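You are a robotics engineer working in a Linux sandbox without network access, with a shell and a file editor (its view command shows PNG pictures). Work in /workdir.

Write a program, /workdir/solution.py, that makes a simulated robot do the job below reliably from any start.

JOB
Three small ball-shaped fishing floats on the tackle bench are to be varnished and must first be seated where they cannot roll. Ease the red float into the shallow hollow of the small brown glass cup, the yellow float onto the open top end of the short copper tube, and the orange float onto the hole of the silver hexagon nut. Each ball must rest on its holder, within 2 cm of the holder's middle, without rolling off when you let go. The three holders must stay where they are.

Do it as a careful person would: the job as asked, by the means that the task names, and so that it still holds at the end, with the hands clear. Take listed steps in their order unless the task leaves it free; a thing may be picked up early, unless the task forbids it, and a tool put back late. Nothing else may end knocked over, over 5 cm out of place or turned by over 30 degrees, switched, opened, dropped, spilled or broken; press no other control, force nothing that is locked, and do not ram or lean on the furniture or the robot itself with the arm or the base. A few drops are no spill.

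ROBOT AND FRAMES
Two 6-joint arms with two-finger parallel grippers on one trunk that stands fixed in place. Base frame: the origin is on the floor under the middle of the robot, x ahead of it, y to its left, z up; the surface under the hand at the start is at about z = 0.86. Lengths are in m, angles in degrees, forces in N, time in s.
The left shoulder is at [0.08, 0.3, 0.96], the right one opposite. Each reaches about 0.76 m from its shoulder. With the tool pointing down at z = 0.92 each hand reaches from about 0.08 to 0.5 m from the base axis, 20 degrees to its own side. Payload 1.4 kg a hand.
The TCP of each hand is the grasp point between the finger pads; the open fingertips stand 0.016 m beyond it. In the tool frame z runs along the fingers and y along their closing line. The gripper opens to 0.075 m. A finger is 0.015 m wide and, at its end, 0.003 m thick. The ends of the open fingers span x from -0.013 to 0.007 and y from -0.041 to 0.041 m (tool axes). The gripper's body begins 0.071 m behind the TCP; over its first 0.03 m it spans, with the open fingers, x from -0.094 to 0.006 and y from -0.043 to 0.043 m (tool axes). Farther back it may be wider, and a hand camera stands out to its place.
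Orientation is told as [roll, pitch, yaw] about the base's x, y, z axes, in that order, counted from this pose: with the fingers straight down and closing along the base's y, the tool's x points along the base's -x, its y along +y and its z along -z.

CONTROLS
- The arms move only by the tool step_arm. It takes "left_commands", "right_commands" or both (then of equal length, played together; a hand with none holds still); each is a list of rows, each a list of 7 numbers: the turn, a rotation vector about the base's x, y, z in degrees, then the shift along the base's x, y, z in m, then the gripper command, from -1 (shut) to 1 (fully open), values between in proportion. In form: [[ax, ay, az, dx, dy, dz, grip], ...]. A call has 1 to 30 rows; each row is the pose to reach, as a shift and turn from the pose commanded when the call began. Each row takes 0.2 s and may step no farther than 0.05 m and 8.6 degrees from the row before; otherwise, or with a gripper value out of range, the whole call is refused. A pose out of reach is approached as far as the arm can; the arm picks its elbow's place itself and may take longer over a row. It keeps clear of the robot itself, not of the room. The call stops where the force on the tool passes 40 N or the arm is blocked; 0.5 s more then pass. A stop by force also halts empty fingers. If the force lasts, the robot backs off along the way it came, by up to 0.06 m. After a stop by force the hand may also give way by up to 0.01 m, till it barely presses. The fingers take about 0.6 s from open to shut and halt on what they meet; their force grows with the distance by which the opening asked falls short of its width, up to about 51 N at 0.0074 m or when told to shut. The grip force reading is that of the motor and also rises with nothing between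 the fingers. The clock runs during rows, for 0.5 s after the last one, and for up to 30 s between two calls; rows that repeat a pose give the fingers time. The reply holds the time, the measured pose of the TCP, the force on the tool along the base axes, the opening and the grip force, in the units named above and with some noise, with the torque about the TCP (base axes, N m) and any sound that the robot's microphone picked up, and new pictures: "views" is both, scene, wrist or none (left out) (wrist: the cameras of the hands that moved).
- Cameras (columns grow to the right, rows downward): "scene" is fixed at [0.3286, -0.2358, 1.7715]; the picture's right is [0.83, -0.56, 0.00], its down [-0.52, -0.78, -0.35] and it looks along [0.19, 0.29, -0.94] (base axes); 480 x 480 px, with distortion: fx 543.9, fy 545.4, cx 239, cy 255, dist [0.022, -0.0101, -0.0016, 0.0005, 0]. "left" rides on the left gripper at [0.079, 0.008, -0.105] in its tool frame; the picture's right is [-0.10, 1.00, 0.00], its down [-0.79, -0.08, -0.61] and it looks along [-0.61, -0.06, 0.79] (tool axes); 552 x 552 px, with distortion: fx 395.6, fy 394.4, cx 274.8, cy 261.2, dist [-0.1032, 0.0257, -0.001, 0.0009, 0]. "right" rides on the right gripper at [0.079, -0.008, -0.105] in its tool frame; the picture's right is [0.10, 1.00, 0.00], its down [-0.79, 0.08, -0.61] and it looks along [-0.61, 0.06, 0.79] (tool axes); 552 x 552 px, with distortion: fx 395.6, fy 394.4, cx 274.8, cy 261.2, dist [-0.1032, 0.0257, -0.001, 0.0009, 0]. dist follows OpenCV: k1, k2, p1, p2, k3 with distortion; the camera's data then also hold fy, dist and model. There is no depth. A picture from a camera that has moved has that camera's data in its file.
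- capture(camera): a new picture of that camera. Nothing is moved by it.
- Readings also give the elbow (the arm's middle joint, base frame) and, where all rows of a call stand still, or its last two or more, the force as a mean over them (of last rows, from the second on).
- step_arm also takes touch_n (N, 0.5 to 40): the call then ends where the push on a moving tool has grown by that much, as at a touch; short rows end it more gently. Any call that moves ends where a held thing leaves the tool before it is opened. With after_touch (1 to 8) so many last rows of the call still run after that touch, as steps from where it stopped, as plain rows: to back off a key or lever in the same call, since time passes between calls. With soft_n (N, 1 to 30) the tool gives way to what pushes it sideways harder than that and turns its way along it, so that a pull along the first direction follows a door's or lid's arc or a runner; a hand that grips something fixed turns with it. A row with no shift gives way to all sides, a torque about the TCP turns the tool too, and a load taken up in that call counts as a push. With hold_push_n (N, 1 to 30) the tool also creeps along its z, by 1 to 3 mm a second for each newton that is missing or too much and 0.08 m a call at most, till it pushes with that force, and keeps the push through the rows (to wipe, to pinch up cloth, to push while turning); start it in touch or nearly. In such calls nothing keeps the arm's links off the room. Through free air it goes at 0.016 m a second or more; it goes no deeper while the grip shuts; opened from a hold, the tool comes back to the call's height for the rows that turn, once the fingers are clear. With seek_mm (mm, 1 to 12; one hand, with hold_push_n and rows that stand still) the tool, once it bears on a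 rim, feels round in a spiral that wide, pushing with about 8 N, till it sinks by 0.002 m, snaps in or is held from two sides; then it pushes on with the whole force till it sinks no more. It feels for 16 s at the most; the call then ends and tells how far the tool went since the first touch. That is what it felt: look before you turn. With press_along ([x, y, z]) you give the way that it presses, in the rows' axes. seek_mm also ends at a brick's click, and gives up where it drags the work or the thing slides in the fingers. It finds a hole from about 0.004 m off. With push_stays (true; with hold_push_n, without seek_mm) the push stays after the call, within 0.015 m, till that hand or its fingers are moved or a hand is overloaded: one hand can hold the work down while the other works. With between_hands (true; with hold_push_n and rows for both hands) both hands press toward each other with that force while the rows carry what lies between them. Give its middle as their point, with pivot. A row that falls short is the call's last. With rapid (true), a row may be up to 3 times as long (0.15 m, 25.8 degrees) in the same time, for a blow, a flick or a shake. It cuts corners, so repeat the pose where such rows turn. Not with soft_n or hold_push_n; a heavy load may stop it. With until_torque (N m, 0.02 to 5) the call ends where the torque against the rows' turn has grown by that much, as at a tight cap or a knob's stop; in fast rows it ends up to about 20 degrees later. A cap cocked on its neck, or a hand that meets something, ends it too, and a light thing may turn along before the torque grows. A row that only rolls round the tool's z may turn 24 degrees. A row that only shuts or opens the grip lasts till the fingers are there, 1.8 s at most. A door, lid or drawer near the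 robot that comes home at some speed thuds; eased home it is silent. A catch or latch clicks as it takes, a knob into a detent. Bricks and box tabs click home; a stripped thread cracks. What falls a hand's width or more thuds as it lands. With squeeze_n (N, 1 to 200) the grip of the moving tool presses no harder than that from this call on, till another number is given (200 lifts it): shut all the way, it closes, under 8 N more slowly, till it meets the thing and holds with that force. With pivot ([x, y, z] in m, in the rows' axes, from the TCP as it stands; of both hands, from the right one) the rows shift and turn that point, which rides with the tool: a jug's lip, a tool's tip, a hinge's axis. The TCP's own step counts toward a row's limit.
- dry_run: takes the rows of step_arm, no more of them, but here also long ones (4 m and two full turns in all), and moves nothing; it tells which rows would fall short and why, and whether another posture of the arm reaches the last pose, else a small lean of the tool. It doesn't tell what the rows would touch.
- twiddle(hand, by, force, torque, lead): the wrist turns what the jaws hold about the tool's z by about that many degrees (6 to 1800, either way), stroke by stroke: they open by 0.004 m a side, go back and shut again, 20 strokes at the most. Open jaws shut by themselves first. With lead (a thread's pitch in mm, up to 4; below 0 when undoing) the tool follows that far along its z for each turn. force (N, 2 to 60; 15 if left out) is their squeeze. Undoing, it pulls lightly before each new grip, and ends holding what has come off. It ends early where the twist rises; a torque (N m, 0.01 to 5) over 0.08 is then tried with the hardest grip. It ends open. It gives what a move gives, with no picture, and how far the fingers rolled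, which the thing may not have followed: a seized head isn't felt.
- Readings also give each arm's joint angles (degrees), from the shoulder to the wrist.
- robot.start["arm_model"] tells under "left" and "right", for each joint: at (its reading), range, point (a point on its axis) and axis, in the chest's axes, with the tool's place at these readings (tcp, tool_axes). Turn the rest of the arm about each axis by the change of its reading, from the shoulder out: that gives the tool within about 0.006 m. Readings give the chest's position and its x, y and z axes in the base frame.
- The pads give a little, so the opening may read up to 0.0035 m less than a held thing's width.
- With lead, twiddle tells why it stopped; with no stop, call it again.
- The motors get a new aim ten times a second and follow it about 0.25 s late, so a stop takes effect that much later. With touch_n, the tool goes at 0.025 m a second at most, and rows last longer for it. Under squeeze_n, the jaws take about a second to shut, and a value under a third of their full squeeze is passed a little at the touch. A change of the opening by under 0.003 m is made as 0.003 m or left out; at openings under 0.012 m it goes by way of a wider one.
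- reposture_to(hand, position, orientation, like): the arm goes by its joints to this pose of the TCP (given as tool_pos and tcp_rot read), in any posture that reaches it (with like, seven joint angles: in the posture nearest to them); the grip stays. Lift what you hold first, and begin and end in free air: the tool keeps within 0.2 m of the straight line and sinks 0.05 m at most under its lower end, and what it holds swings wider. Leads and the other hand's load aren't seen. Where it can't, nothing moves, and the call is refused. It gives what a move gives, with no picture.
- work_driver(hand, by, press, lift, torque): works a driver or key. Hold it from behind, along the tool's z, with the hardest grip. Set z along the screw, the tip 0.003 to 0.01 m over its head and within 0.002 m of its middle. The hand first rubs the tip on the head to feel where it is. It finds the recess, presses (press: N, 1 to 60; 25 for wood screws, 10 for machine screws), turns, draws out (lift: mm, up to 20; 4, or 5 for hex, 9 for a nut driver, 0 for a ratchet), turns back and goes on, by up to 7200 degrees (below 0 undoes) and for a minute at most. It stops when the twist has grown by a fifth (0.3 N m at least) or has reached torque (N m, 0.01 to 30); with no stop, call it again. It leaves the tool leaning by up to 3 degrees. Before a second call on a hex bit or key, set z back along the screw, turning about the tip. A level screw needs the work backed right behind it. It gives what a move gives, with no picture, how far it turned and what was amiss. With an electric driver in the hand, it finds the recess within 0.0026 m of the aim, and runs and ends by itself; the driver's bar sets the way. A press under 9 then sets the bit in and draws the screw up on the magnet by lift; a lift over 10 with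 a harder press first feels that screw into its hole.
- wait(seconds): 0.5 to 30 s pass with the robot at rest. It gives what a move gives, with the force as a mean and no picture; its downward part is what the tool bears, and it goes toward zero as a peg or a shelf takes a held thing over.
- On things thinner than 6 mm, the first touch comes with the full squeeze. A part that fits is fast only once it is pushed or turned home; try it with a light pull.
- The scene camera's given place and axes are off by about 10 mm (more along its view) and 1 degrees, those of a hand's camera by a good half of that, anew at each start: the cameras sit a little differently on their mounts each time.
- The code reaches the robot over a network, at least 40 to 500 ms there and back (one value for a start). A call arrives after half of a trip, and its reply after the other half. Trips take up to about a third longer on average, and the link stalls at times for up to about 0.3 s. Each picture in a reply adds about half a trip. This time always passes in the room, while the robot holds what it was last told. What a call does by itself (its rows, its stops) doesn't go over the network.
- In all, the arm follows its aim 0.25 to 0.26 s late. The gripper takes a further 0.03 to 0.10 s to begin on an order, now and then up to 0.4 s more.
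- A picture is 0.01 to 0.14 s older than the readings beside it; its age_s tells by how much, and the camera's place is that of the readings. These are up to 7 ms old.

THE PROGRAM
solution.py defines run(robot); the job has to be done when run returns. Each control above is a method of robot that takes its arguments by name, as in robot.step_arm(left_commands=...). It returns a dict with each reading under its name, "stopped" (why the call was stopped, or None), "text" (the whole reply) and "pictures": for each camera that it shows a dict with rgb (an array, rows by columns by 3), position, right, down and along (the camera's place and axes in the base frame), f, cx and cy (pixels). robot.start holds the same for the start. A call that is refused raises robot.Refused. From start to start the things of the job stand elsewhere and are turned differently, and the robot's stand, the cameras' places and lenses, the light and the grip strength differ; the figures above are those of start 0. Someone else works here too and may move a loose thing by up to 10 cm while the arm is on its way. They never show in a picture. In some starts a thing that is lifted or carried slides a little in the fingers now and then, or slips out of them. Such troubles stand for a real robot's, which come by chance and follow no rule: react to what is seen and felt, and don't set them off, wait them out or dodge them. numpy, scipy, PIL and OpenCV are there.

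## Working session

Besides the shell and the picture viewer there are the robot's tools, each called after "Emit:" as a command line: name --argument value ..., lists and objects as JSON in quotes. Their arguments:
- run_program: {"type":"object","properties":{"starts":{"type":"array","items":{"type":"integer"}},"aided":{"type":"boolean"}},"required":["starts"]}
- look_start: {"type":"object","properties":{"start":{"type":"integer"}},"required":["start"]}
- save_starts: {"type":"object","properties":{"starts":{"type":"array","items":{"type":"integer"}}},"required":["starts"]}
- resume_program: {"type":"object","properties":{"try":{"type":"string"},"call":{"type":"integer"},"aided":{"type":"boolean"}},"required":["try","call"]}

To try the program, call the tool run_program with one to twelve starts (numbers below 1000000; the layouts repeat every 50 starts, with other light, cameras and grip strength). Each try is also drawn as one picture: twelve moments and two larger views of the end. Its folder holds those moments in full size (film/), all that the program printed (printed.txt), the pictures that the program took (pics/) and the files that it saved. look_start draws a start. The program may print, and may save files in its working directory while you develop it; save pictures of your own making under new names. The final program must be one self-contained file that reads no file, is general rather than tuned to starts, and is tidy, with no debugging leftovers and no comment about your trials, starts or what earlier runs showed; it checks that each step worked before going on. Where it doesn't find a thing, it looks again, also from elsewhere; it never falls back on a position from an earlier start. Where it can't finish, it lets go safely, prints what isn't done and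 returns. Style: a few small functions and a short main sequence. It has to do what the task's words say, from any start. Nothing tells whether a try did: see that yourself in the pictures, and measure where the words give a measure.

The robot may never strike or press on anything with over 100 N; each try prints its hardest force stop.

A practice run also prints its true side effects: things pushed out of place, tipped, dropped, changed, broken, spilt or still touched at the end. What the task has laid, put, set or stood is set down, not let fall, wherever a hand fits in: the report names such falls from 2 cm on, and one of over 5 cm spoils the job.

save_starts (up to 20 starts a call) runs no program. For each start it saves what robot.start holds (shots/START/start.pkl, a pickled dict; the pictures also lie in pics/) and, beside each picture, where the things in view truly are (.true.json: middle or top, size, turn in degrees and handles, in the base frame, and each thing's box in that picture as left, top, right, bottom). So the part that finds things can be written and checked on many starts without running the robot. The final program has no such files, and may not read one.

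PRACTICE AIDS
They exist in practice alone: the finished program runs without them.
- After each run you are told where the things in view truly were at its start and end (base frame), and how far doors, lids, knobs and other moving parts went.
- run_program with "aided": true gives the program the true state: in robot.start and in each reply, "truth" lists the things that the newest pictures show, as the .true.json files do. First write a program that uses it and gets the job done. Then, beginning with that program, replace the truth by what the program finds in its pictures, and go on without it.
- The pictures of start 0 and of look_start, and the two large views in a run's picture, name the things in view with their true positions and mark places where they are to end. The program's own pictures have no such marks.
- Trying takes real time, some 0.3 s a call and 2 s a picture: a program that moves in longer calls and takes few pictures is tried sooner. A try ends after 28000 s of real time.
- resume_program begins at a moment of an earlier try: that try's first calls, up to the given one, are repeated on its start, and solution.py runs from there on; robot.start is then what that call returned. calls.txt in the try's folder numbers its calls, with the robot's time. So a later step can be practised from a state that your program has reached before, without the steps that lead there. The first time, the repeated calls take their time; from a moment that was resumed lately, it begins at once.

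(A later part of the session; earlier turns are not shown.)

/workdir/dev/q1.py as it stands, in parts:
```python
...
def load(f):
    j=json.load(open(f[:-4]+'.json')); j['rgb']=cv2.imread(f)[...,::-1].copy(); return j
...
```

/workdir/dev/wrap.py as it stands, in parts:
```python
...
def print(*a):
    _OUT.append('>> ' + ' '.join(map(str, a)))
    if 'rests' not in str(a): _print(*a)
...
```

Emit:
run_program --starts '[1000,1001,1002,1003,1004,1005,1006,1007,1008,1009]'

```text
start 1000: the program ran to its end; ended at 239 s after 76 calls; force stops 0; side effects: none; picture: runs/045_start1000/film.png
truly, at the start (base frame, m): bobber middle [0.513, 0.017, 0.876], turned -57.0 degrees; copper coupler middle [0.602, 0.207, 0.877], turned -142.0 degrees; bobber middle [0.456, -0.014, 0.876], turned -118.0 degrees; caster cup middle [0.583, 0.07, 0.866], turned -81.0 degrees; bobber middle [0.442, -0.264, 0.876], turned -61.0 degrees; hex nut middle [0.623, -0.211, 0.865], turned -179.0 degrees; paint brush middle [0.456, 0.18, 0.868], turned 90.0 degrees; sanding block middle [0.496, 0.4, 0.875], turned 90.0 degrees; reel cloth middle [0.42, -0.41, 0.86], its own corners [[0.513, -0.507, 0.86], [0.506, -0.307, 0.86], [0.327, -0.313, 0.86], [0.334, -0.513, 0.86]], 100% lying open; spooler crank middle [0.62, 0.316, 0.977], turned to 0.0 degrees (shut 0.0, open 360.0); right top tackle chest drawer middle [0.564, -0.159, 0.703], slid to 0.0 (shut 0.0, open 0.385); varnish tin middle [0.706, -0.36, 0.895], turned 0.0 degrees; middle second tackle chest drawer middle [0.565, 0.255, 0.517], slid to 0.0 (shut 0.0, open 0.385); battery pack middle [0.82, 0.28, 0.905], turned 0.0 degrees; battery pack middle [0.82, 0.2, 0.905], turned 0.0 degrees
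truly, at the end (base frame, m): bobber middle [0.6, 0.208, 0.91], turned -29.0 degrees; copper coupler middle [0.602, 0.207, 0.877], turned -142.0 degrees; bobber middle [0.585, 0.071, 0.888], turned -112.0 degrees; caster cup middle [0.583, 0.07, 0.866], turned -81.0 degrees; bobber middle [0.622, -0.211, 0.886], turned -59.0 degrees; reel cloth middle [0.42, -0.41, 0.86], its own corners [[0.513, -0.507, 0.86], [0.506, -0.307, 0.86], [0.327, -0.313, 0.86], [0.334, -0.513, 0.86]], 100% lying open; sanding block middle [0.496, 0.4, 0.875], turned 90.0 degrees; paint brush middle [0.456, 0.18, 0.868], turned 90.0 degrees; spooler crank middle [0.62, 0.316, 0.977], turned to 0.0 degrees (shut 0.0, open 360.0); dock sign middle [0.42, -0.78, 0.88], turned -90.0 degrees; varnish tin middle [0.706, -0.36, 0.895], turned 0.0 degrees
truly, parts that move: spooler crank turns from 0 (shut) to 360 (open) degrees: 0 at the start, 0 to 0 on the way, 0 at the end; right top tackle chest drawer slides from 0 (shut) to 385 (open) mm: 0 at the start, 0 to 0 on the way, 0 at the end; middle second tackle chest drawer slides from 0 (shut) to 385 (open) mm: 0 at the start, 0 to 0 on the way, 0 at the end; middle top tackle chest drawer slides from 0 (shut) to 385 (open) mm: 0 at the start, 0 to 0 on the way, 0 at the end; charger switch turns from 0 (shut) to 50 (open) degrees: -0 at the start, -0 to -0 on the way, -0 at the end; right second tackle chest drawer slides from 0 (shut) to 385 (open) mm: 0 at the start, 0 to 0 on the way, 0 at the end; dock lamp switch turns from 0 (shut) to 50 (open) degrees: -0 at the start, -0 to -0 on the way, -0 at the end
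Setback: the left hand's camera does not see the red float
The red float rests on the cup.
The yellow float rests on the tube.
The orange float rests on the nut.

start 1001: the program ran to its end; ended at 189 s after 70 calls; force stops 0; side effects: none; picture: runs/045_start1001/film.png
truly, at the start (base frame, m): bobber middle [0.515, 0.087, 0.876], turned -12.0 degrees; copper coupler middle [0.657, 0.291, 0.877], turned 92.0 degrees; bobber middle [0.445, 0.121, 0.876], turned -45.0 degrees; caster cup middle [0.617, 0.091, 0.866], turned -109.0 degrees; bobber middle [0.479, -0.142, 0.876], turned 74.0 degrees; hex nut middle [0.569, -0.045, 0.865], turned -52.0 degrees; reel cloth middle [0.42, -0.31, 0.86], its own corners [[0.513, -0.407, 0.86], [0.506, -0.207, 0.86], [0.327, -0.213, 0.86], [0.334, -0.413, 0.86]], 100% lying open; paint brush middle [0.38, 0.337, 0.868], turned 90.0 degrees; varnish tin middle [0.63, -0.203, 0.895], turned 0.0 degrees; sanding block middle [0.42, 0.557, 0.875], turned 90.0 degrees; middle top tackle chest drawer middle [0.565, 0.355, 0.702], slid to 0.0 (shut 0.0, open 0.385); right top tackle chest drawer middle [0.564, -0.059, 0.703], slid to 0.0 (shut 0.0, open 0.385); spooler crank middle [0.62, 0.416, 0.977], turned to 0.0 degrees (shut 0.0, open 360.0); dock lamp switch middle [0.745, -0.303, 0.938], turned to -0.0 degrees (shut 0.0, open 50.0); dock sign middle [0.42, -0.68, 0.88], turned -90.0 degrees; dock lamp middle [0.771, -0.274, 1.0], turned -90.0 degrees
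truly, at the end (base frame, m): bobber middle [0.662, 0.291, 0.91], turned 17.0 degrees; copper coupler middle [0.657, 0.291, 0.877], turned 92.0 degrees; bobber middle [0.617, 0.091, 0.888], turned -31.0 degrees; caster cup middle [0.617, 0.091, 0.866], turned -109.0 degrees; bobber middle [0.572, -0.042, 0.886], turned 81.0 degrees; paint brush middle [0.38, 0.337, 0.868], turned 90.0 degrees; sanding block middle [0.42, 0.557, 0.875], turned 90.0 degrees; reel cloth middle [0.42, -0.31, 0.86], its own corners [[0.513, -0.407, 0.86], [0.506, -0.207, 0.86], [0.327, -0.213, 0.86], [0.334, -0.413, 0.86]], 100% lying open; dock sign middle [0.42, -0.68, 0.88], turned -90.0 degrees; reel spool middle [0.42, 0.69, 0.878], turned -90.0 degrees; spooler crank middle [0.62, 0.416, 0.977], turned to 0.0 degrees (shut 0.0, open 360.0); aerator switch middle [0.66, -0.575, 0.891], turned to -0.0 degrees (shut 0.0, open 50.0); varnish tin middle [0.63, -0.203, 0.895], turned 0.0 degrees
truly, parts that move: middle top tackle chest drawer slides from 0 (shut) to 385 (open) mm: 0 at the start, 0 to 0 on the way, 0 at the end; right top tackle chest drawer slides from 0 (shut) to 385 (open) mm: 0 at the start, 0 to 0 on the way, 0 at the end; spooler crank turns from 0 (shut) to 360 (open) degrees: 0 at the start, 0 to 0 on the way, 0 at the end; dock lamp switch turns from 0 (shut) to 50 (open) degrees: -0 at the start, -0 to -0 on the way, -0 at the end; aerator switch turns from 0 (shut) to 50 (open) degrees: -0 at the start, -0 to -0 on the way, -0 at the end; charger switch turns from 0 (shut) to 50 (open) degrees: -0 at the start, -0 to -0 on the way, -0 at the end; right second tackle chest drawer slides from 0 (shut) to 385 (open) mm: 0 at the start, 0 to 0 on the way, 0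 at the end
The red float rests on the cup.
The yellow float rests on the tube.
The orange float rests on the nut.

start 1002: the program ran to its end; ended at 202 s after 70 calls; force stops 0; side effects: none; picture: runs/045_start1002/film.png
truly, at the start (base frame, m): bobber middle [0.412, -0.013, 0.876], turned -110.0 degrees; copper coupler middle [0.564, 0.179, 0.877], turned 173.0 degrees; bobber middle [0.516, 0.002, 0.876], turned 141.0 degrees; caster cup middle [0.557, -0.097, 0.866], turned 81.0 degrees; bobber middle [0.425, -0.22, 0.876], turned -5.0 degrees; hex nut middle [0.658, -0.183, 0.865], turned 58.0 degrees; reel cloth middle [0.42, -0.36, 0.86], its own corners [[0.513, -0.457, 0.86], [0.506, -0.257, 0.86], [0.327, -0.263, 0.86], [0.334, -0.463, 0.86]], 100% lying open; paint brush middle [0.441, 0.23, 0.868], turned 90.0 degrees; sanding block middle [0.481, 0.45, 0.875], turned 90.0 degrees; spooler crank middle [0.62, 0.366, 0.977], turned to 0.0 degrees (shut 0.0, open 360.0); varnish tin middle [0.691, -0.31, 0.895], turned 0.0 degrees; reel spool middle [0.42, 0.64, 0.878], turned -90.0 degrees; battery pack middle [0.77, -0.19, 0.905], turned 0.0 degrees; charger switch middle [0.7, 0.01, 0.879], turned to -0.0 degrees (shut 0.0, open 50.0); battery pack middle [0.82, 0.33, 0.905], turned 0.0 degrees; reel spool middle [0.42, 0.73, 0.878], turned -90.0 degrees
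truly, at the end (base frame, m): bobber middle [0.566, 0.179, 0.91], turned -84.0 degrees; copper coupler middle [0.564, 0.179, 0.877], turned 173.0 degrees; bobber middle [0.559, -0.1, 0.888], turned 131.0 degrees; caster cup middle [0.557, -0.097, 0.866], turned 81.0 degrees; bobber middle [0.663, -0.183, 0.886], turned -27.0 degrees; hex nut middle [0.658, -0.183, 0.865], turned 58.0 degrees; reel cloth middle [0.42, -0.36, 0.86], its own corners [[0.513, -0.457, 0.86], [0.506, -0.257, 0.86], [0.327, -0.263, 0.86], [0.334, -0.463, 0.86]], 100% lying open; sanding block middle [0.481, 0.45, 0.875], turned 90.0 degrees; reel spool middle [0.42, 0.64, 0.878], turned -90.0 degrees; paint brush middle [0.441, 0.23, 0.868], turned 90.0 degrees; reel spool middle [0.42, 0.73, 0.878], turned -90.0 degrees; spooler crank middle [0.62, 0.366, 0.977], turned to 0.0 degrees (shut 0.0, open 360.0); dock sign middle [0.42, -0.73, 0.88], turned -90.0 degrees; varnish tin middle [0.691, -0.31, 0.895], turned 0.0 degrees
truly, parts that move: spooler crank turns from 0 (shut) to 360 (open) degrees: 0 at the start, 0 to 0 on the way, 0 at the end; charger switch turns from 0 (shut) to 50 (open) degrees: -0 at the start, -0 to -0 on the way, -0 at the end; middle top tackle chest drawer slides from 0 (shut) to 385 (open) mm: 0 at the start, 0 to 0 on the way, 0 at the end; aerator switch turns from 0 (shut) to 50 (open) degrees: -0 at the start, -0 to -0 on the way, -0 at the end; right top tackle chest drawer slides from 0 (shut) to 385 (open) mm: 0 at the start, 0 to 0 on the way, 0 at the end; dock lamp switch turns from 0 (shut) to 50 (open) degrees: -0 at the start, -0 to -0 on the way, -0 at the end
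The red float rests on the cup.
The yellow float rests on the tube.
The orange float rests on the nut.

start 1003: the program ran to its end; ended at 312 s after 115 calls; force stops 0; side effects: none; picture: runs/045_start1003/film.png
truly, at the start (base frame, m): bobber middle [0.451, 0.014, 0.876], turned 16.0 degrees; copper coupler middle [0.707, 0.195, 0.877], turned -59.0 degrees; bobber middle [0.57, 0.056, 0.876], turned -122.0 degrees; caster cup middle [0.664, -0.086, 0.866], turned 159.0 degrees; bobber middle [0.575, -0.142, 0.876], turned -61.0 degrees; hex nut middle [0.697, -0.171, 0.865], turned -23.0 degrees; paint brush middle [0.48, 0.266, 0.868], turned 90.0 degrees; reel cloth middle [0.52, -0.36, 0.86], its own corners [[0.613, -0.457, 0.86], [0.606, -0.257, 0.86], [0.427, -0.263, 0.86], [0.434, -0.463, 0.86]], 100% lying open; sanding block middle [0.52, 0.486, 0.875], turned 90.0 degrees; middle top tackle chest drawer middle [0.665, 0.305, 0.702], slid to 0.0 (shut 0.0, open 0.385); varnish tin middle [0.73, -0.274, 0.895], turned 0.0 degrees; spooler crank middle [0.72, 0.366, 0.977], turned to 0.0 degrees (shut 0.0, open 360.0); right top tackle chest drawer middle [0.664, -0.109, 0.703], slid to 0.0 (shut 0.0, open 0.385); dock sign middle [0.52, -0.73, 0.88], turned -90.0 degrees
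truly, at the end (base frame, m): bobber middle [0.705, 0.195, 0.91], turned 73.0 degrees; copper coupler middle [0.708, 0.195, 0.877], turned -58.0 degrees; bobber middle [0.665, -0.085, 0.888], turned -147.0 degrees; caster cup middle [0.664, -0.086, 0.866], turned 159.0 degrees; bobber middle [0.698, -0.171, 0.886], turned -85.0 degrees; sanding block middle [0.52, 0.486, 0.875], turned 90.0 degrees; paint brush middle [0.48, 0.266, 0.868], turned 90.0 degrees; reel cloth middle [0.52, -0.36, 0.86], its own corners [[0.613, -0.457, 0.86], [0.606, -0.257, 0.86], [0.427, -0.263, 0.86], [0.434, -0.463, 0.86]], 100% lying open; dock sign middle [0.52, -0.73, 0.88], turned -90.0 degrees; spooler crank middle [0.72, 0.366, 0.977], turned to 0.0 degrees (shut 0.0, open 360.0)
truly, parts that move: middle top tackle chest drawer slides from 0 (shut) to 385 (open) mm: 0 at the start, 0 to 0 on the way, 0 at the end; spooler crank turns from 0 (shut) to 360 (open) degrees: 0 at the start, 0 to 0 on the way, 0 at the end; right top tackle chest drawer slides from 0 (shut) to 385 (open) mm: 0 at the start, 0 to 0 on the way, 0 at the end; charger switch turns from 0 (shut) to 50 (open) degrees: -0 at the start, -0 to -0 on the way, -0 at the end; right second tackle chest drawer slides from 0 (shut) to 385 (open) mm: 0 at the start, 0 to 0 on the way, 0 at the end; dock lamp switch turns from 0 (shut) to 50 (open) degrees: -0 at the start, -0 to -0 on the way, -0 at the end; middle second tackle chest drawer slides from 0 (shut) to 385 (open) mm: 0 at the start, 0 to 0 on the way, 0 at the end
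Setback: the left hand keeps missing the tube
The red float rests on the cup.
The yellow float rests on the tube.
The orange float rests on the nut.

start 1004: the program ran to its end; ended at 190 s after 67 calls; force stops 0; side effects: none; picture: runs/045_start1004/film.png
truly, at the start (base frame, m): bobber middle [0.47, 0.059, 0.876], turned 167.0 degrees; copper coupler middle [0.555, 0.165, 0.877], turned 62.0 degrees; bobber middle [0.448, -0.003, 0.876], turned -13.0 degrees; caster cup middle [0.669, 0.198, 0.866], turned -14.0 degrees; bobber middle [0.413, 0.049, 0.876], turned -10.0 degrees; hex nut middle [0.509, -0.002, 0.865], turned -29.0 degrees; reel cloth middle [0.42, -0.31, 0.86], its own corners [[0.513, -0.407, 0.86], [0.506, -0.207, 0.86], [0.327, -0.213, 0.86], [0.334, -0.413, 0.86]], 100% lying open; paint brush middle [0.38, 0.337, 0.868], turned 90.0 degrees; varnish tin middle [0.63, -0.203, 0.895], turned 0.0 degrees; middle top tackle chest drawer middle [0.565, 0.355, 0.702], slid to 0.0 (shut 0.0, open 0.385); right top tackle chest drawer middle [0.564, -0.059, 0.703], slid to 0.0 (shut 0.0, open 0.385); dock lamp switch middle [0.745, -0.303, 0.938], turned to -0.0 degrees (shut 0.0, open 50.0); dock lamp middle [0.771, -0.274, 1.0], turned -90.0 degrees; battery pack middle [0.77, -0.14, 0.905], turned 0.0 degrees
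truly, at the end (base frame, m): bobber middle [0.556, 0.167, 0.91], turned -177.0 degrees; copper coupler middle [0.555, 0.165, 0.877], turned 62.0 degrees; bobber middle [0.67, 0.198, 0.888], turned 18.0 degrees; caster cup middle [0.669, 0.198, 0.866], turned -14.0 degrees; bobber middle [0.511, -0.003, 0.886], turned 0.0 degrees; hex nut middle [0.509, -0.002, 0.865], turned -29.0 degrees; paint brush middle [0.38, 0.337, 0.868], turned 90.0 degrees; reel cloth middle [0.42, -0.31, 0.86], its own corners [[0.513, -0.407, 0.86], [0.506, -0.207, 0.86], [0.327, -0.213, 0.86], [0.334, -0.413, 0.86]], 100% lying open; dock sign middle [0.42, -0.68, 0.88], turned -90.0 degrees; aerator switch middle [0.66, -0.575, 0.891], turned to -0.0 degrees (shut 0.0, open 50.0); varnish tin middle [0.63, -0.203, 0.895], turned 0.0 degrees
truly, parts that move: middle top tackle chest drawer slides from 0 (shut) to 385 (open) mm: 0 at the start, 0 to 0 on the way, 0 at the end; right top tackle chest drawer slides from 0 (shut) to 385 (open) mm: 0 at the start, 0 to 0 on the way, 0 at the end; dock lamp switch turns from 0 (shut) to 50 (open) degrees: -0 at the start, -0 to -0 on the way, -0 at the end; spooler crank turns from 0 (shut) to 360 (open) degrees: 0 at the start, 0 to 0 on the way, 0 at the end; aerator switch turns from 0 (shut) to 50 (open) degrees: -0 at the start, -0 to -0 on the way, -0 at the end; charger switch turns from 0 (shut) to 50 (open) degrees: -0 at the start, -0 to -0 on the way, -0 at the end; right second tackle chest drawer slides from 0 (shut) to 385 (open) mm: 0 at the start, 0 to 0 on the way, 0 at the end
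The red float rests on the cup.
The yellow float rests on the tube.
The orange float rests on the nut.

start 1005: the program ran to its end; ended at 219 s after 74 calls; force stops 0; side effects: none; picture: runs/045_start1005/film.png
truly, at the start (base frame, m): bobber middle [0.428, 0.049, 0.876], turned -118.0 degrees; copper coupler middle [0.447, 0.299, 0.877], turned 44.0 degrees; bobber middle [0.397, -0.119, 0.876], turned 176.0 degrees; caster cup middle [0.57, 0.152, 0.866], turned -163.0 degrees; bobber middle [0.488, -0.061, 0.876], turned 136.0 degrees; hex nut middle [0.624, -0.141, 0.865], turned 160.0 degrees; reel cloth middle [0.42, -0.36, 0.86], its own corners [[0.513, -0.457, 0.86], [0.506, -0.257, 0.86], [0.327, -0.263, 0.86], [0.334, -0.463, 0.86]], 100% lying open; paint brush middle [0.38, 0.26, 0.868], turned 90.0 degrees; sanding block middle [0.42, 0.48, 0.875], turned 90.0 degrees; varnish tin middle [0.63, -0.28, 0.895], turned 0.0 degrees; right top tackle chest drawer middle [0.564, -0.109, 0.703], slid to 0.0 (shut 0.0, open 0.385); middle top tackle chest drawer middle [0.565, 0.305, 0.702], slid to 0.0 (shut 0.0, open 0.385); spooler crank middle [0.62, 0.366, 0.977], turned to 0.0 degrees (shut 0.0, open 360.0); reel spool middle [0.42, 0.64, 0.878], turned -90.0 degrees; battery pack middle [0.77, -0.19, 0.905], turned 0.0 degrees; dock lamp middle [0.771, -0.351, 1.0], turned -90.0 degrees
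truly, at the end (base frame, m): bobber middle [0.45, 0.298, 0.91], turned -88.0 degrees; copper coupler middle [0.448, 0.299, 0.877], turned 44.0 degrees; bobber middle [0.57, 0.152, 0.888], turned -148.0 degrees; caster cup middle [0.57, 0.152, 0.866], turned -163.0 degrees; bobber middle [0.624, -0.142, 0.886], turned 122.0 degrees; sanding block middle [0.42, 0.48, 0.875], turned 90.0 degrees; reel cloth middle [0.42, -0.36, 0.86], its own corners [[0.513, -0.457, 0.86], [0.506, -0.257, 0.86], [0.327, -0.263, 0.86], [0.334, -0.463, 0.86]], 100% lying open; paint brush middle [0.38, 0.26, 0.868], turned 90.0 degrees; reel spool middle [0.42, 0.64, 0.878], turned -90.0 degrees; spooler crank middle [0.62, 0.366, 0.977], turned to 0.0 degrees (shut 0.0, open 360.0); dock sign middle [0.42, -0.73, 0.88], turned -90.0 degrees; reel spool middle [0.42, 0.73, 0.878], turned -90.0 degrees; varnish tin middle [0.63, -0.28, 0.895], turned 0.0 degrees; aerator switch middle [0.66, -0.625, 0.891], turned to -0.0 degrees (shut 0.0, open 50.0)
truly, parts that move: right top tackle chest drawer slides from 0 (shut) to 385 (open) mm: 0 at the start, 0 to 0 on the way, 0 at the end; middle top tackle chest drawer slides from 0 (shut) to 385 (open) mm: 0 at the start, 0 to 0 on the way, 0 at the end; spooler crank turns from 0 (shut) to 360 (open) degrees: 0 at the start, 0 to 0 on the way, 0 at the end; charger switch turns from 0 (shut) to 50 (open) degrees: -0 at the start, -0 to -0 on the way, -0 at the end; aerator switch turns from 0 (shut) to 50 (open) degrees: -0 at the start, -0 to -0 on the way, -0 at the end; right second tackle chest drawer slides from 0 (shut) to 385 (open) mm: 0 at the start, 0 to 0 on the way, 0 at the end
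Setback: the left hand's camera does not see the yellow float
The red float rests on the cup.
The yellow float rests on the tube.
The orange float rests on the nut.

start 1006: the program ran to its end; ended at 205 s after 74 calls; force stops 0; side effects: none; picture: runs/045_start1006/film.png
truly, at the start (base frame, m): bobber middle [0.433, 0.019, 0.876], turned 161.0 degrees; copper coupler middle [0.657, 0.175, 0.877], turned -142.0 degrees; bobber middle [0.558, -0.049, 0.876], turned -70.0 degrees; caster cup middle [0.626, -0.087, 0.866], turned -78.0 degrees; bobber middle [0.527, -0.139, 0.876], turned -38.0 degrees; hex nut middle [0.64, -0.203, 0.865], turned 132.0 degrees; reel cloth middle [0.47, -0.41, 0.86], its own corners [[0.563, -0.507, 0.86], [0.556, -0.307, 0.86], [0.377, -0.313, 0.86], [0.384, -0.513, 0.86]], 100% lying open; paint brush middle [0.466, 0.18, 0.868], turned 90.0 degrees; sanding block middle [0.506, 0.4, 0.875], turned 90.0 degrees; spooler crank middle [0.67, 0.316, 0.977], turned to 0.0 degrees (shut 0.0, open 360.0); middle top tackle chest drawer middle [0.615, 0.255, 0.702], slid to 0.0 (shut 0.0, open 0.385); right top tackle chest drawer middle [0.614, -0.159, 0.703], slid to 0.0 (shut 0.0, open 0.385); varnish tin middle [0.716, -0.36, 0.895], turned 0.0 degrees; battery pack middle [0.82, -0.24, 0.905], turned 0.0 degrees; charger switch middle [0.75, -0.04, 0.879], turned to -0.0 degrees (shut 0.0, open 50.0); middle second tackle chest drawer middle [0.615, 0.255, 0.517], slid to 0.0 (shut 0.0, open 0.385)
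truly, at the end (base frame, m): bobber middle [0.656, 0.176, 0.91], turned -173.0 degrees; copper coupler middle [0.657, 0.175, 0.877], turned -142.0 degrees; bobber middle [0.626, -0.086, 0.888], turned -97.0 degrees; caster cup middle [0.626, -0.087, 0.866], turned -78.0 degrees; bobber middle [0.64, -0.202, 0.886], turned -52.0 degrees; reel cloth middle [0.47, -0.41, 0.86], its own corners [[0.563, -0.507, 0.86], [0.556, -0.307, 0.86], [0.377, -0.313, 0.86], [0.384, -0.513, 0.86]], 100% lying open; sanding block middle [0.506, 0.4, 0.875], turned 90.0 degrees; paint brush middle [0.466, 0.18, 0.868], turned 90.0 degrees; spooler crank middle [0.67, 0.316, 0.977], turned to 0.0 degrees (shut 0.0, open 360.0); dock sign middle [0.47, -0.78, 0.88], turned -90.0 degrees; varnish tin middle [0.716, -0.36, 0.895], turned 0.0 degrees
truly, parts that move: spooler crank turns from 0 (shut) to 360 (open) degrees: 0 at the start, 0 to 0 on the way, 0 at the end; middle top tackle chest drawer slides from 0 (shut) to 385 (open) mm: 0 at the start, 0 to 0 on the way, 0 at the end; right top tackle chest drawer slides from 0 (shut) to 385 (open) mm: 0 at the start, 0 to 0 on the way, 0 at the end; charger switch turns from 0 (shut) to 50 (open) degrees: -0 at the start, -0 to -0 on the way, -0 at the end; middle second tackle chest drawer slides from 0 (shut) to 385 (open) mm: 0 at the start, 0 to 0 on the way, 0 at the end; right second tackle chest drawer slides from 0 (shut) to 385 (open) mm: 0 at the start, 0 to 0 on the way, 0 at the end; dock lamp switch turns from 0 (shut) to 50 (open) degrees: -0 at the start, -0 to -0 on the way, -0 at the end
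Setback: the right hand's camera does not see the red float
The red float rests on the cup.
The yellow float rests on the tube.
The orange float rests on the nut.

start 1007: the program ran to its end; ended at 206 s after 78 calls; force stops 0; side effects: none; picture: runs/045_start1007/film.png
truly, at the start (base frame, m): bobber middle [0.473, 0.057, 0.876], turned 154.0 degrees; copper coupler middle [0.635, 0.167, 0.877], turned -152.0 degrees; bobber middle [0.53, -0.092, 0.876], turned 0.0 degrees; caster cup middle [0.576, 0.091, 0.866], turned -80.0 degrees; bobber middle [0.412, -0.163, 0.876], turned 3.0 degrees; hex nut middle [0.579, -0.248, 0.865], turned -84.0 degrees; reel cloth middle [0.47, -0.41, 0.86], its own corners [[0.563, -0.507, 0.86], [0.556, -0.307, 0.86], [0.377, -0.313, 0.86], [0.384, -0.513, 0.86]], 100% lying open; paint brush middle [0.43, 0.218, 0.868], turned 90.0 degrees; sanding block middle [0.47, 0.438, 0.875], turned 90.0 degrees; varnish tin middle [0.68, -0.322, 0.895], turned 0.0 degrees; right top tackle chest drawer middle [0.614, -0.159, 0.703], slid to 0.0 (shut 0.0, open 0.385); middle top tackle chest drawer middle [0.615, 0.255, 0.702], slid to 0.0 (shut 0.0, open 0.385); spooler crank middle [0.67, 0.316, 0.977], turned to 0.0 degrees (shut 0.0, open 360.0); dock lamp switch middle [0.795, -0.422, 0.938], turned to -0.0 degrees (shut 0.0, open 50.0); battery pack middle [0.82, -0.24, 0.905], turned 0.0 degrees; charger switch middle [0.75, -0.04, 0.879], turned to -0.0 degrees (shut 0.0, open 50.0)
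truly, at the end (base frame, m): bobber middle [0.637, 0.168, 0.91], turned 171.0 degrees; copper coupler middle [0.635, 0.167, 0.877], turned -152.0 degrees; bobber middle [0.576, 0.091, 0.888], turned 18.0 degrees; caster cup middle [0.576, 0.091, 0.866], turned -80.0 degrees; bobber middle [0.58, -0.246, 0.886], turned -15.0 degrees; reel cloth middle [0.47, -0.41, 0.86], its own corners [[0.563, -0.507, 0.86], [0.556, -0.307, 0.86], [0.377, -0.313, 0.86], [0.384, -0.513, 0.86]], 100% lying open; paint brush middle [0.43, 0.218, 0.868], turned 90.0 degrees; spooler crank middle [0.67, 0.316, 0.977], turned to 0.0 degrees (shut 0.0, open 360.0); dock sign middle [0.47, -0.78, 0.88], turned -90.0 degrees; varnish tin middle [0.68, -0.322, 0.895], turned 0.0 degrees
truly, parts that move: right top tackle chest drawer slides from 0 (shut) to 385 (open) mm: 0 at the start, 0 to 0 on the way, 0 at the end; middle top tackle chest drawer slides from 0 (shut) to 385 (open) mm: 0 at the start, 0 to 0 on the way, 0 at the end; spooler crank turns from 0 (shut) to 360 (open) degrees: 0 at the start, 0 to 0 on the way, 0 at the end; dock lamp switch turns from 0 (shut) to 50 (open) degrees: -0 at the start, -0 to -0 on the way, -0 at the end; charger switch turns from 0 (shut) to 50 (open) degrees: -0 at the start, -0 to -0 on the way, -0 at the end; right second tackle chest drawer slides from 0 (shut) to 385 (open) mm: 0 at the start, 0 to 0 on the way, 0 at the end; middle second tackle chest drawer slides from 0 (shut) to 385 (open) mm: 0 at the start, 0 to 0 on the way, 0 at the end
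The red float rests on the cup.
The yellow float rests on the tube.
The orange float rests on the nut.

start 1008: the program ran to its end; ended at 220 s after 76 calls; force stops 0; side effects: none; picture: runs/045_start1008/film.png
truly, at the start (base frame, m): bobber middle [0.504, 0.032, 0.876], turned 46.0 degrees; copper coupler middle [0.519, 0.259, 0.877], turned 130.0 degrees; bobber middle [0.351, -0.088, 0.876], turned 96.0 degrees; caster cup middle [0.416, -0.001, 0.866], turned -96.0 degrees; bobber middle [0.456, -0.105, 0.876], turned 155.0 degrees; hex nut middle [0.545, -0.273, 0.865], turned -55.0 degrees; paint brush middle [0.332, 0.18, 0.868], turned 90.0 degrees; reel cloth middle [0.42, -0.41, 0.86], its own corners [[0.513, -0.507, 0.86], [0.506, -0.307, 0.86], [0.327, -0.313, 0.86], [0.334, -0.513, 0.86]], 100% lying open; sanding block middle [0.372, 0.4, 0.875], turned 90.0 degrees; varnish tin middle [0.582, -0.36, 0.895], turned 0.0 degrees; spooler crank middle [0.62, 0.316, 0.977], turned to 0.0 degrees (shut 0.0, open 360.0); dock lamp switch middle [0.697, -0.46, 0.938], turned to -0.0 degrees (shut 0.0, open 50.0); dock lamp middle [0.723, -0.431, 1.0], turned -90.0 degrees; battery pack middle [0.77, -0.24, 0.905], turned 0.0 degrees; charger switch middle [0.7, -0.04, 0.879], turned to -0.0 degrees (shut 0.0, open 50.0); battery pack middle [0.82, 0.2, 0.905], turned 0.0 degrees
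truly, at the end (base frame, m): bobber middle [0.519, 0.259, 0.91], turned 72.0 degrees; copper coupler middle [0.519, 0.259, 0.877], turned 130.0 degrees; bobber middle [0.416, 0.0, 0.888], turned 111.0 degrees; caster cup middle [0.416, -0.001, 0.866], turned -96.0 degrees; bobber middle [0.545, -0.272, 0.886], turned 131.0 degrees; hex nut middle [0.545, -0.273, 0.865], turned -55.0 degrees; sanding block middle [0.372, 0.4, 0.875], turned 90.0 degrees; reel cloth middle [0.42, -0.41, 0.86], its own corners [[0.513, -0.507, 0.86], [0.506, -0.307, 0.86], [0.327, -0.313, 0.86], [0.334, -0.513, 0.86]], 100% lying open; paint brush middle [0.332, 0.18, 0.868], turned 90.0 degrees; varnish tin middle [0.582, -0.36, 0.895], turned 0.0 degrees; spooler crank middle [0.62, 0.316, 0.977], turned to 0.0 degrees (shut 0.0, open 360.0); dock sign middle [0.42, -0.78, 0.88], turned -90.0 degrees; dock lamp switch middle [0.697, -0.46, 0.938], turned to -0.0 degrees (shut 0.0, open 50.0); dock lamp middle [0.723, -0.431, 1.0], turned -90.0 degrees
truly, parts that move: spooler crank turns from 0 (shut) to 360 (open) degrees: 0 at the start, 0 to 0 on the way, 0 at the end; dock lamp switch turns from 0 (shut) to 50 (open) degrees: -0 at the start, -0 to -0 on the way, -0 at the end; charger switch turns from 0 (shut) to 50 (open) degrees: -0 at the start, -0 to -0 on the way, -0 at the end; middle top tackle chest drawer slides from 0 (shut) to 385 (open) mm: 0 at the start, 0 to 0 on the way, 0 at the end; right top tackle chest drawer slides from 0 (shut) to 385 (open) mm: 0 at the start, 0 to 0 on the way, 0 at the end; right second tackle chest drawer slides from 0 (shut) to 385 (open) mm: 0 at the start, 0 to 0 on the way, 0 at the end
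Setback: the red float is not where it was
The red float rests on the cup.
The yellow float rests on the tube.
The orange float rests on the nut.

start 1009: the program ran to its end; ended at 184 s after 69 calls; force stops 0; side effects: none; picture: runs/045_start1009/film.png
truly, at the start (base frame, m): bobber middle [0.466, 0.096, 0.876], turned -164.0 degrees; copper coupler middle [0.644, 0.27, 0.877], turned 140.0 degrees; bobber middle [0.507, -0.07, 0.876], turned 109.0 degrees; caster cup middle [0.67, -0.063, 0.866], turned 107.0 degrees; bobber middle [0.485, -0.142, 0.876], turned -103.0 degrees; hex nut middle [0.577, -0.085, 0.865], turned -168.0 degrees; reel cloth middle [0.42, -0.36, 0.86], its own corners [[0.513, -0.457, 0.86], [0.506, -0.257, 0.86], [0.327, -0.263, 0.86], [0.334, -0.463, 0.86]], 100% lying open; paint brush middle [0.38, 0.264, 0.868], turned 90.0 degrees; sanding block middle [0.42, 0.484, 0.875], turned 90.0 degrees; varnish tin middle [0.63, -0.276, 0.895], turned 0.0 degrees; right top tackle chest drawer middle [0.564, -0.109, 0.703], slid to 0.0 (shut 0.0, open 0.385); middle top tackle chest drawer middle [0.565, 0.305, 0.702], slid to 0.0 (shut 0.0, open 0.385); spooler crank middle [0.62, 0.366, 0.977], turned to 0.0 degrees (shut 0.0, open 360.0); battery pack middle [0.77, -0.19, 0.905], turned 0.0 degrees; dock lamp middle [0.771, -0.347, 1.0], turned -90.0 degrees; charger switch middle [0.7, 0.01, 0.879], turned to -0.0 degrees (shut 0.0, open 50.0)
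truly, at the end (base frame, m): bobber middle [0.643, 0.269, 0.91], turned -116.0 degrees; copper coupler middle [0.644, 0.27, 0.877], turned 140.0 degrees; bobber middle [0.673, -0.061, 0.888], turned 130.0 degrees; caster cup middle [0.67, -0.063, 0.866], turned 107.0 degrees; bobber middle [0.579, -0.085, 0.886], turned -100.0 degrees; sanding block middle [0.42, 0.484, 0.875], turned 90.0 degrees; reel cloth middle [0.42, -0.36, 0.86], its own corners [[0.513, -0.457, 0.86], [0.506, -0.257, 0.86], [0.327, -0.263, 0.86], [0.334, -0.463, 0.86]], 100% lying open; paint brush middle [0.38, 0.264, 0.868], turned 90.0 degrees; spooler crank middle [0.62, 0.366, 0.977], turned to 0.0 degrees (shut 0.0, open 360.0); dock sign middle [0.42, -0.73, 0.88], turned -90.0 degrees; varnish tin middle [0.63, -0.276, 0.895], turned 0.0 degrees; aerator switch middle [0.66, -0.625, 0.891], turned to -0.0 degrees (shut 0.0, open 50.0)
truly, parts that move: right top tackle chest drawer slides from 0 (shut) to 385 (open) mm: 0 at the start, 0 to 0 on the way, 0 at the end; middle top tackle chest drawer slides from 0 (shut) to 385 (open) mm: 0 at the start, 0 to 0 on the way, 0 at the end; spooler crank turns from 0 (shut) to 360 (open) degrees: 0 at the start, 0 to 0 on the way, 0 at the end; charger switch turns from 0 (shut) to 50 (open) degrees: -0 at the start, -0 to -0 on the way, -0 at the end; aerator switch turns from 0 (shut) to 50 (open) degrees: -0 at the start, -0 to -0 on the way, -0 at the end; dock lamp switch turns from 0 (shut) to 50 (open) degrees: -0 at the start, -0 to -0 on the way, -0 at the end; right second tackle chest drawer slides from 0 (shut) to 385 (open) mm: 0 at the start, 0 to 0 on the way, 0 at the end; middle second tackle chest drawer slides from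 0 (shut) to 385 (open) mm: 0 at the start, 0 to 0 on the way, 0 at the end
The red float rests on the cup.
The yellow float rests on the tube.
The orange float rests on the nut.
```

```bash
cd /workdir/dev && export OMP_NUM_THREADS=1; cat ends.py; python ends.py '045_*'; sed -n 1,3p ../runs/045_start1003/calls.txt | cut -c1-400; wc -l ../runs/045_start1003/calls.txt; ls ../runs/045_start1003/pics/*.png | xargs -n1 basename | tr '\n' ' '
```

```text
import sys,glob,cv2,numpy as np
ims=[]
for d in sorted(glob.glob(f'/workdir/runs/{sys.argv[1]}')):
    f=sorted(glob.glob(d+'/pics/*scene*.png')+glob.glob(d+'/pics/*scene*.jpg'))[-1]
    im=cv2.imread(f); cv2.putText(im,d.split('_')[-1],(5,25),0,0.8,(255,255,255),2); ims.append(im)
while len(ims)%4: ims.append(ims[0]*0)
cv2.imwrite('/workdir/dev/v.png',np.vstack([np.hstack(ims[k:k+4]) for k in range(0,len(ims),4)]))
1 1.5 s step_arm
2 3.6 s step_arm
3 5.1 s step_arm
115 ../runs/045_start1003/calls.txt
000_left.png 000_right.png 000_scene.png 001_left.png 002_left.png 003_right.png 005_right.png 006_scene.png 007_right.png 009_right.png 010_right.png 012_right.png 013_right.png 014_right.png 016_right.png 017_right.png 020_right.png 021_right.png 022_right.png 024_right.png 025_right.png 027_right.png 028_right.png 029_right.png 038_scene.png 039_left.png 041_left.png 042_left.png 044_left.png 045_left.png 046_left.png 048_left.png 051_left.png 052_left.png 054_left.png 055_left.png 057_left.png 058_left.png 059_left.png 061_left.png 062_left.png 063_left.png 065_left.png 066_left.png 067_left.png 069_left.png 070_left.png 071_left.png 073_left.png 074_left.png 075_left.png 077_left.png 078_left.png 079_left.png 081_left.png 082_left.png 083_left.png 084_left.png 086_left.png 087_left.png 088_left.png 090_left.png 091_left.png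 092_left.png 097_scene.png 098_left.png 099_left.png 101_left.png 102_left.png 103_left.png 104_left.png 105_left.png 108_left.png 109_left.png 110_left.png 111_left.png 113_left.png 114_left.png 115_left.png 122_scene.png 123_right.png 124_right.png 125_right.png 127_right.png 128_right.png 129_right.png 130_right.png 132_right.png 133_right.png 135_right.png 136_right.png 137_right.png 138_right.png 139_right.png 141_right.png 147_scene.png 
```

View /workdir/dev/v.png

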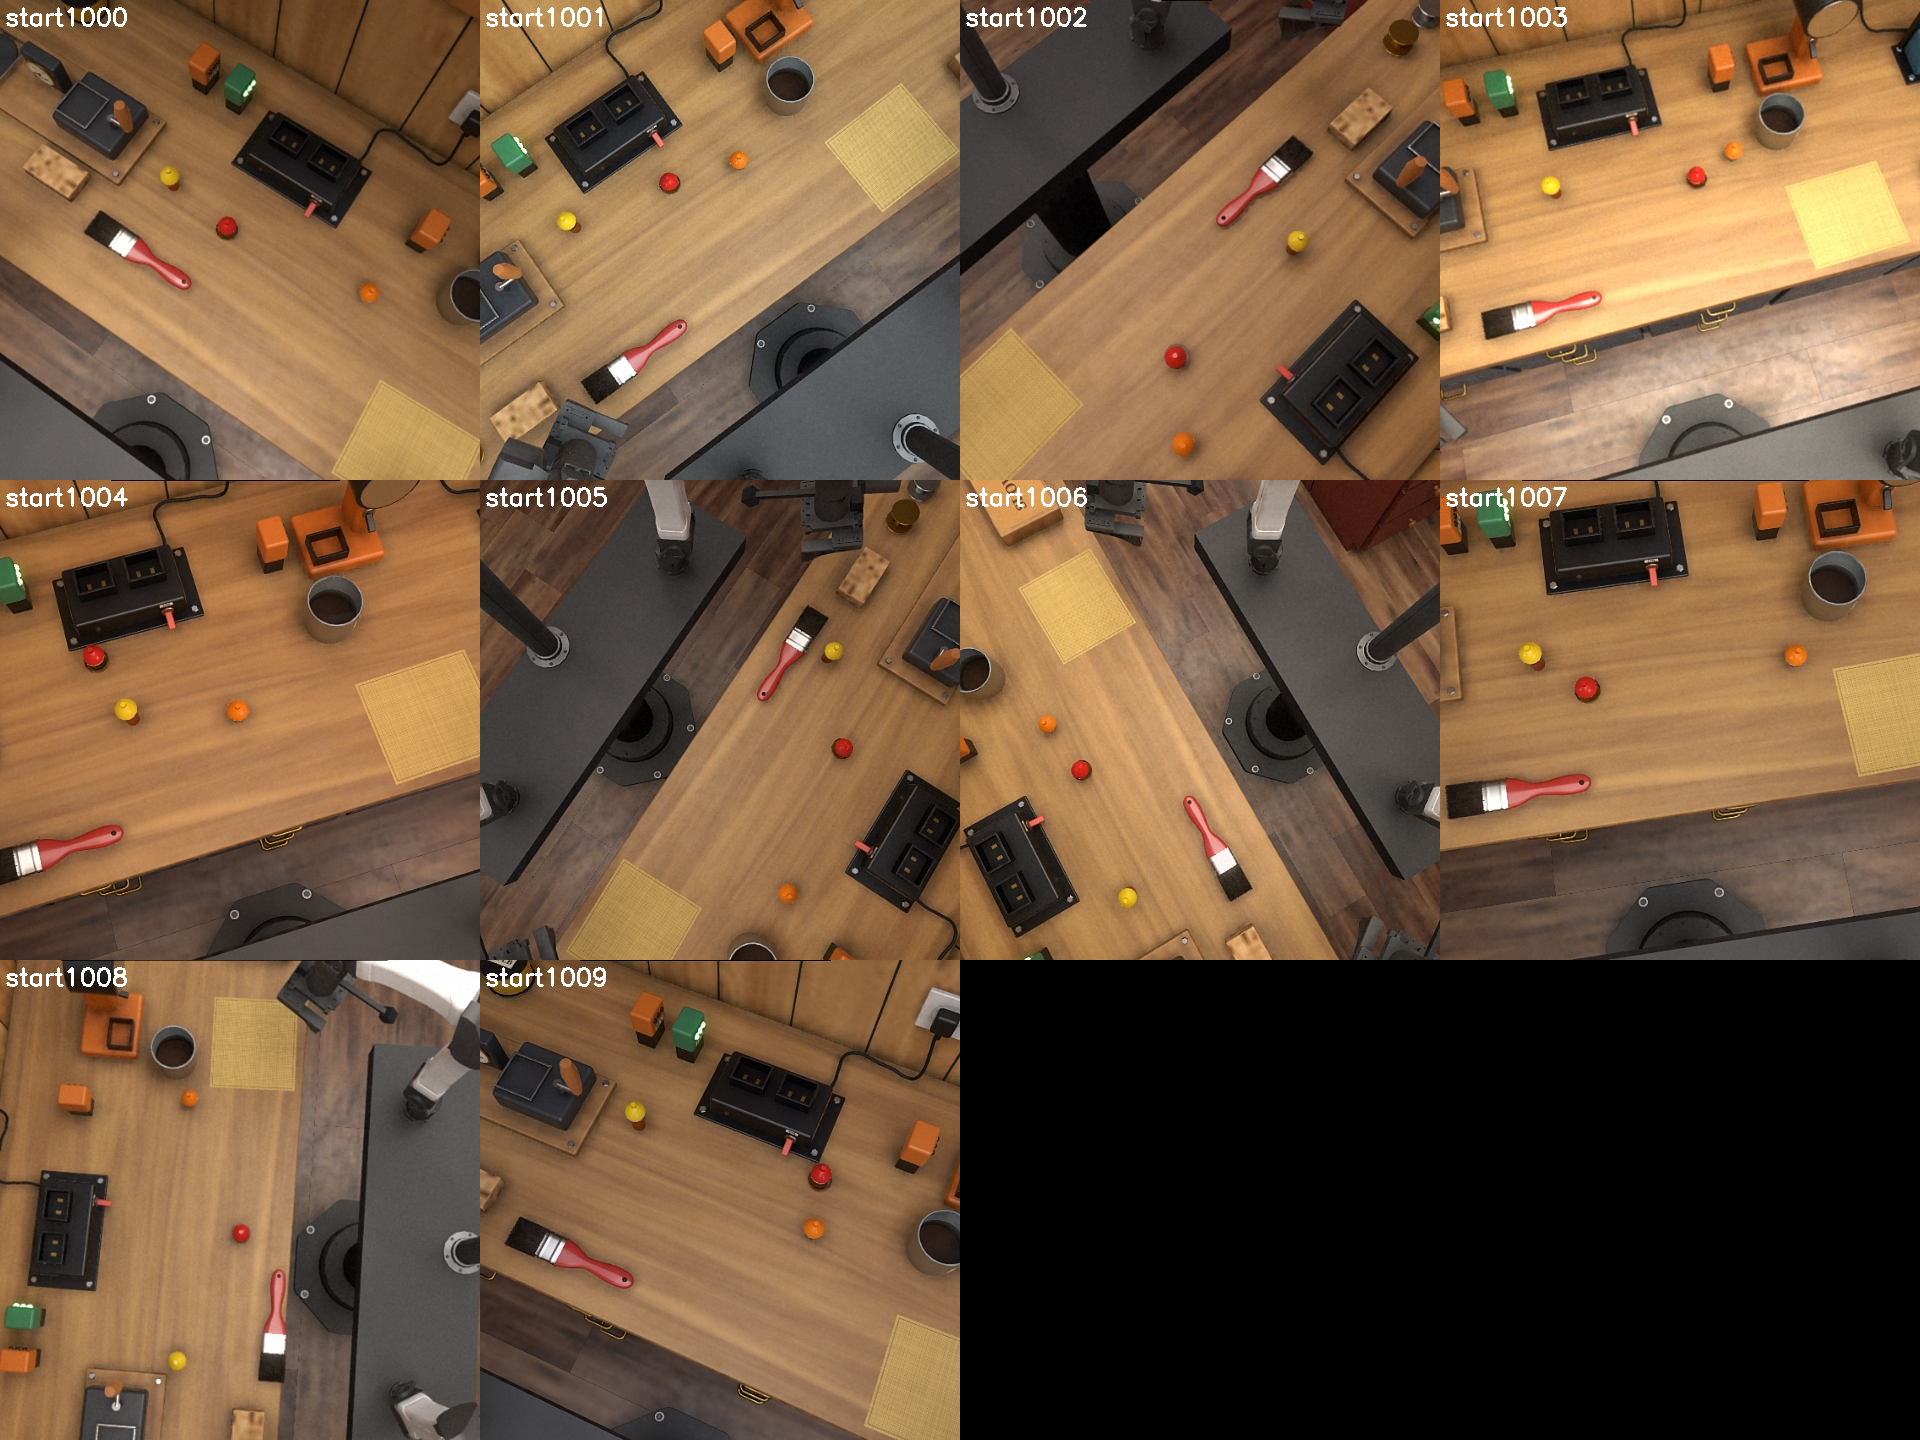

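```bash
cd /workdir && cat dev/cand.py dev/wrap.py > solution.py; python - <<'EOF'
import json,glob,numpy as np
for f in sorted(glob.glob('runs/045_start1003/pics/0[5-8]*_left.json')):
    p=json.load(open(f)); print(f[-13:-10],np.round(p['position'],4),np.round(p['along'],3))
EOF
```

```text
051 [0.3597 0.1007 0.9445] [ 0.681 -0.712  0.171]
052 [0.4765 0.2524 1.0127] [ 0.94 -0.34  0.03]
054 [0.5257 0.2618 0.9892] [ 0.947 -0.321 -0.006]
055 [0.5493 0.2562 0.9566] [ 0.946 -0.323 -0.021]
057 [0.5705 0.2415 0.9437] [ 0.945 -0.327 -0.003]
058 [0.5733 0.2403 0.9315] [ 0.945 -0.327 -0.018]
059 [0.5833 0.2378 0.9289] [ 0.945 -0.328 -0.004]
061 [0.5847 0.2375 0.9248] [ 0.945 -0.327  0.009]
062 [0.5799 0.2373 0.9699] [ 0.944 -0.324  0.068]
063 [0.5798 0.2376 0.9832] [ 0.942 -0.324  0.094]
065 [0.5263 0.2571 0.9941] [ 0.946 -0.323 -0.004]
066 [0.5476 0.2535 0.9647] [ 0.946 -0.325 -0.003]
067 [0.5696 0.2471 0.9414] [ 0.944 -0.329  0.005]
069 [0.5745 0.2411 0.9298] [ 0.943 -0.332 -0.001]
070 [0.5846 0.2387 0.9267] [ 0.943 -0.331  0.019]
071 [0.5856 0.238  0.9214] [ 0.944 -0.33   0.032]
073 [0.579  0.2386 0.9642] [ 0.941 -0.327  0.091]
074 [0.5791 0.2381 0.9795] [ 0.938 -0.327  0.118]
075 [0.5257 0.2585 0.9942] [ 0.944 -0.328  0.005]
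077 [0.5481 0.254  0.9654] [ 0.944 -0.331  0.006]
078 [0.5695 0.2451 0.9399] [ 0.943 -0.333  0.013]
079 [0.5749 0.2401 0.9277] [ 0.943 -0.334  0.009]
081 [0.584  0.2386 0.9243] [ 0.942 -0.334  0.024]
082 [0.5858 0.2387 0.9206] [ 0.942 -0.333  0.036]
083 [0.5816 0.2389 0.9645] [ 0.938 -0.331  0.103]
084 [0.5821 0.2389 0.9749] [ 0.936 -0.331  0.12 ]
086 [0.2797 0.1746 0.9857] [ 0.691 -0.722  0.022]
087 [0.3088 0.1479 0.949 ] [ 0.69  -0.724  0.014]
088 [0.3359 0.1239 0.9208] [ 0.689 -0.725  0.015]
```

Emit:
run_program --starts '[1003]' --aided true

```text
start 1003: the program ran to its end; ended at 212 s after 78 calls; force stops 0; side effects: none; picture: runs/046_start1003/film.png
truly, at the start (base frame, m): bobber middle [0.451, 0.014, 0.876], turned 16.0 degrees; copper coupler middle [0.707, 0.195, 0.877], turned -59.0 degrees; bobber middle [0.57, 0.056, 0.876], turned -122.0 degrees; caster cup middle [0.664, -0.086, 0.866], turned 159.0 degrees; bobber middle [0.575, -0.142, 0.876], turned -61.0 degrees; hex nut middle [0.697, -0.171, 0.865], turned -23.0 degrees; paint brush middle [0.48, 0.266, 0.868], turned 90.0 degrees; reel cloth middle [0.52, -0.36, 0.86], its own corners [[0.613, -0.457, 0.86], [0.606, -0.257, 0.86], [0.427, -0.263, 0.86], [0.434, -0.463, 0.86]], 100% lying open; sanding block middle [0.52, 0.486, 0.875], turned 90.0 degrees; middle top tackle chest drawer middle [0.665, 0.305, 0.702], slid to 0.0 (shut 0.0, open 0.385); varnish tin middle [0.73, -0.274, 0.895], turned 0.0 degrees; spooler crank middle [0.72, 0.366, 0.977], turned to 0.0 degrees (shut 0.0, open 360.0); right top tackle chest drawer middle [0.664, -0.109, 0.703], slid to 0.0 (shut 0.0, open 0.385); dock sign middle [0.52, -0.73, 0.88], turned -90.0 degrees
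truly, at the end (base frame, m): bobber middle [0.707, 0.195, 0.91], turned 66.0 degrees; copper coupler middle [0.707, 0.195, 0.877], turned -59.0 degrees; bobber middle [0.664, -0.084, 0.888], turned -146.0 degrees; caster cup middle [0.664, -0.086, 0.866], turned 159.0 degrees; bobber middle [0.698, -0.171, 0.886], turned -83.0 degrees; sanding block middle [0.52, 0.486, 0.875], turned 90.0 degrees; paint brush middle [0.48, 0.266, 0.868], turned 90.0 degrees; reel cloth middle [0.52, -0.36, 0.86], its own corners [[0.613, -0.457, 0.86], [0.606, -0.257, 0.86], [0.427, -0.263, 0.86], [0.434, -0.463, 0.86]], 100% lying open; dock sign middle [0.52, -0.73, 0.88], turned -90.0 degrees; spooler crank middle [0.72, 0.366, 0.977], turned to 0.0 degrees (shut 0.0, open 360.0)
truly, parts that move: middle top tackle chest drawer slides from 0 (shut) to 385 (open) mm: 0 at the start, 0 to 0 on the way, 0 at the end; spooler crank turns from 0 (shut) to 360 (open) degrees: 0 at the start, 0 to 0 on the way, 0 at the end; right top tackle chest drawer slides from 0 (shut) to 385 (open) mm: 0 at the start, 0 to 0 on the way, 0 at the end; charger switch turns from 0 (shut) to 50 (open) degrees: -0 at the start, -0 to -0 on the way, -0 at the end; dock lamp switch turns from 0 (shut) to 50 (open) degrees: -0 at the start, -0 to -0 on the way, -0 at the end; right second tackle chest drawer slides from 0 (shut) to 385 (open) mm: 0 at the start, 0 to 0 on the way, 0 at the end; middle second tackle chest drawer slides from 0 (shut) to 385 (open) mm: 0 at the start, 0 to 0 on the way, 0 at the end
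Setback: the left hand's camera does not see the yellow float
```

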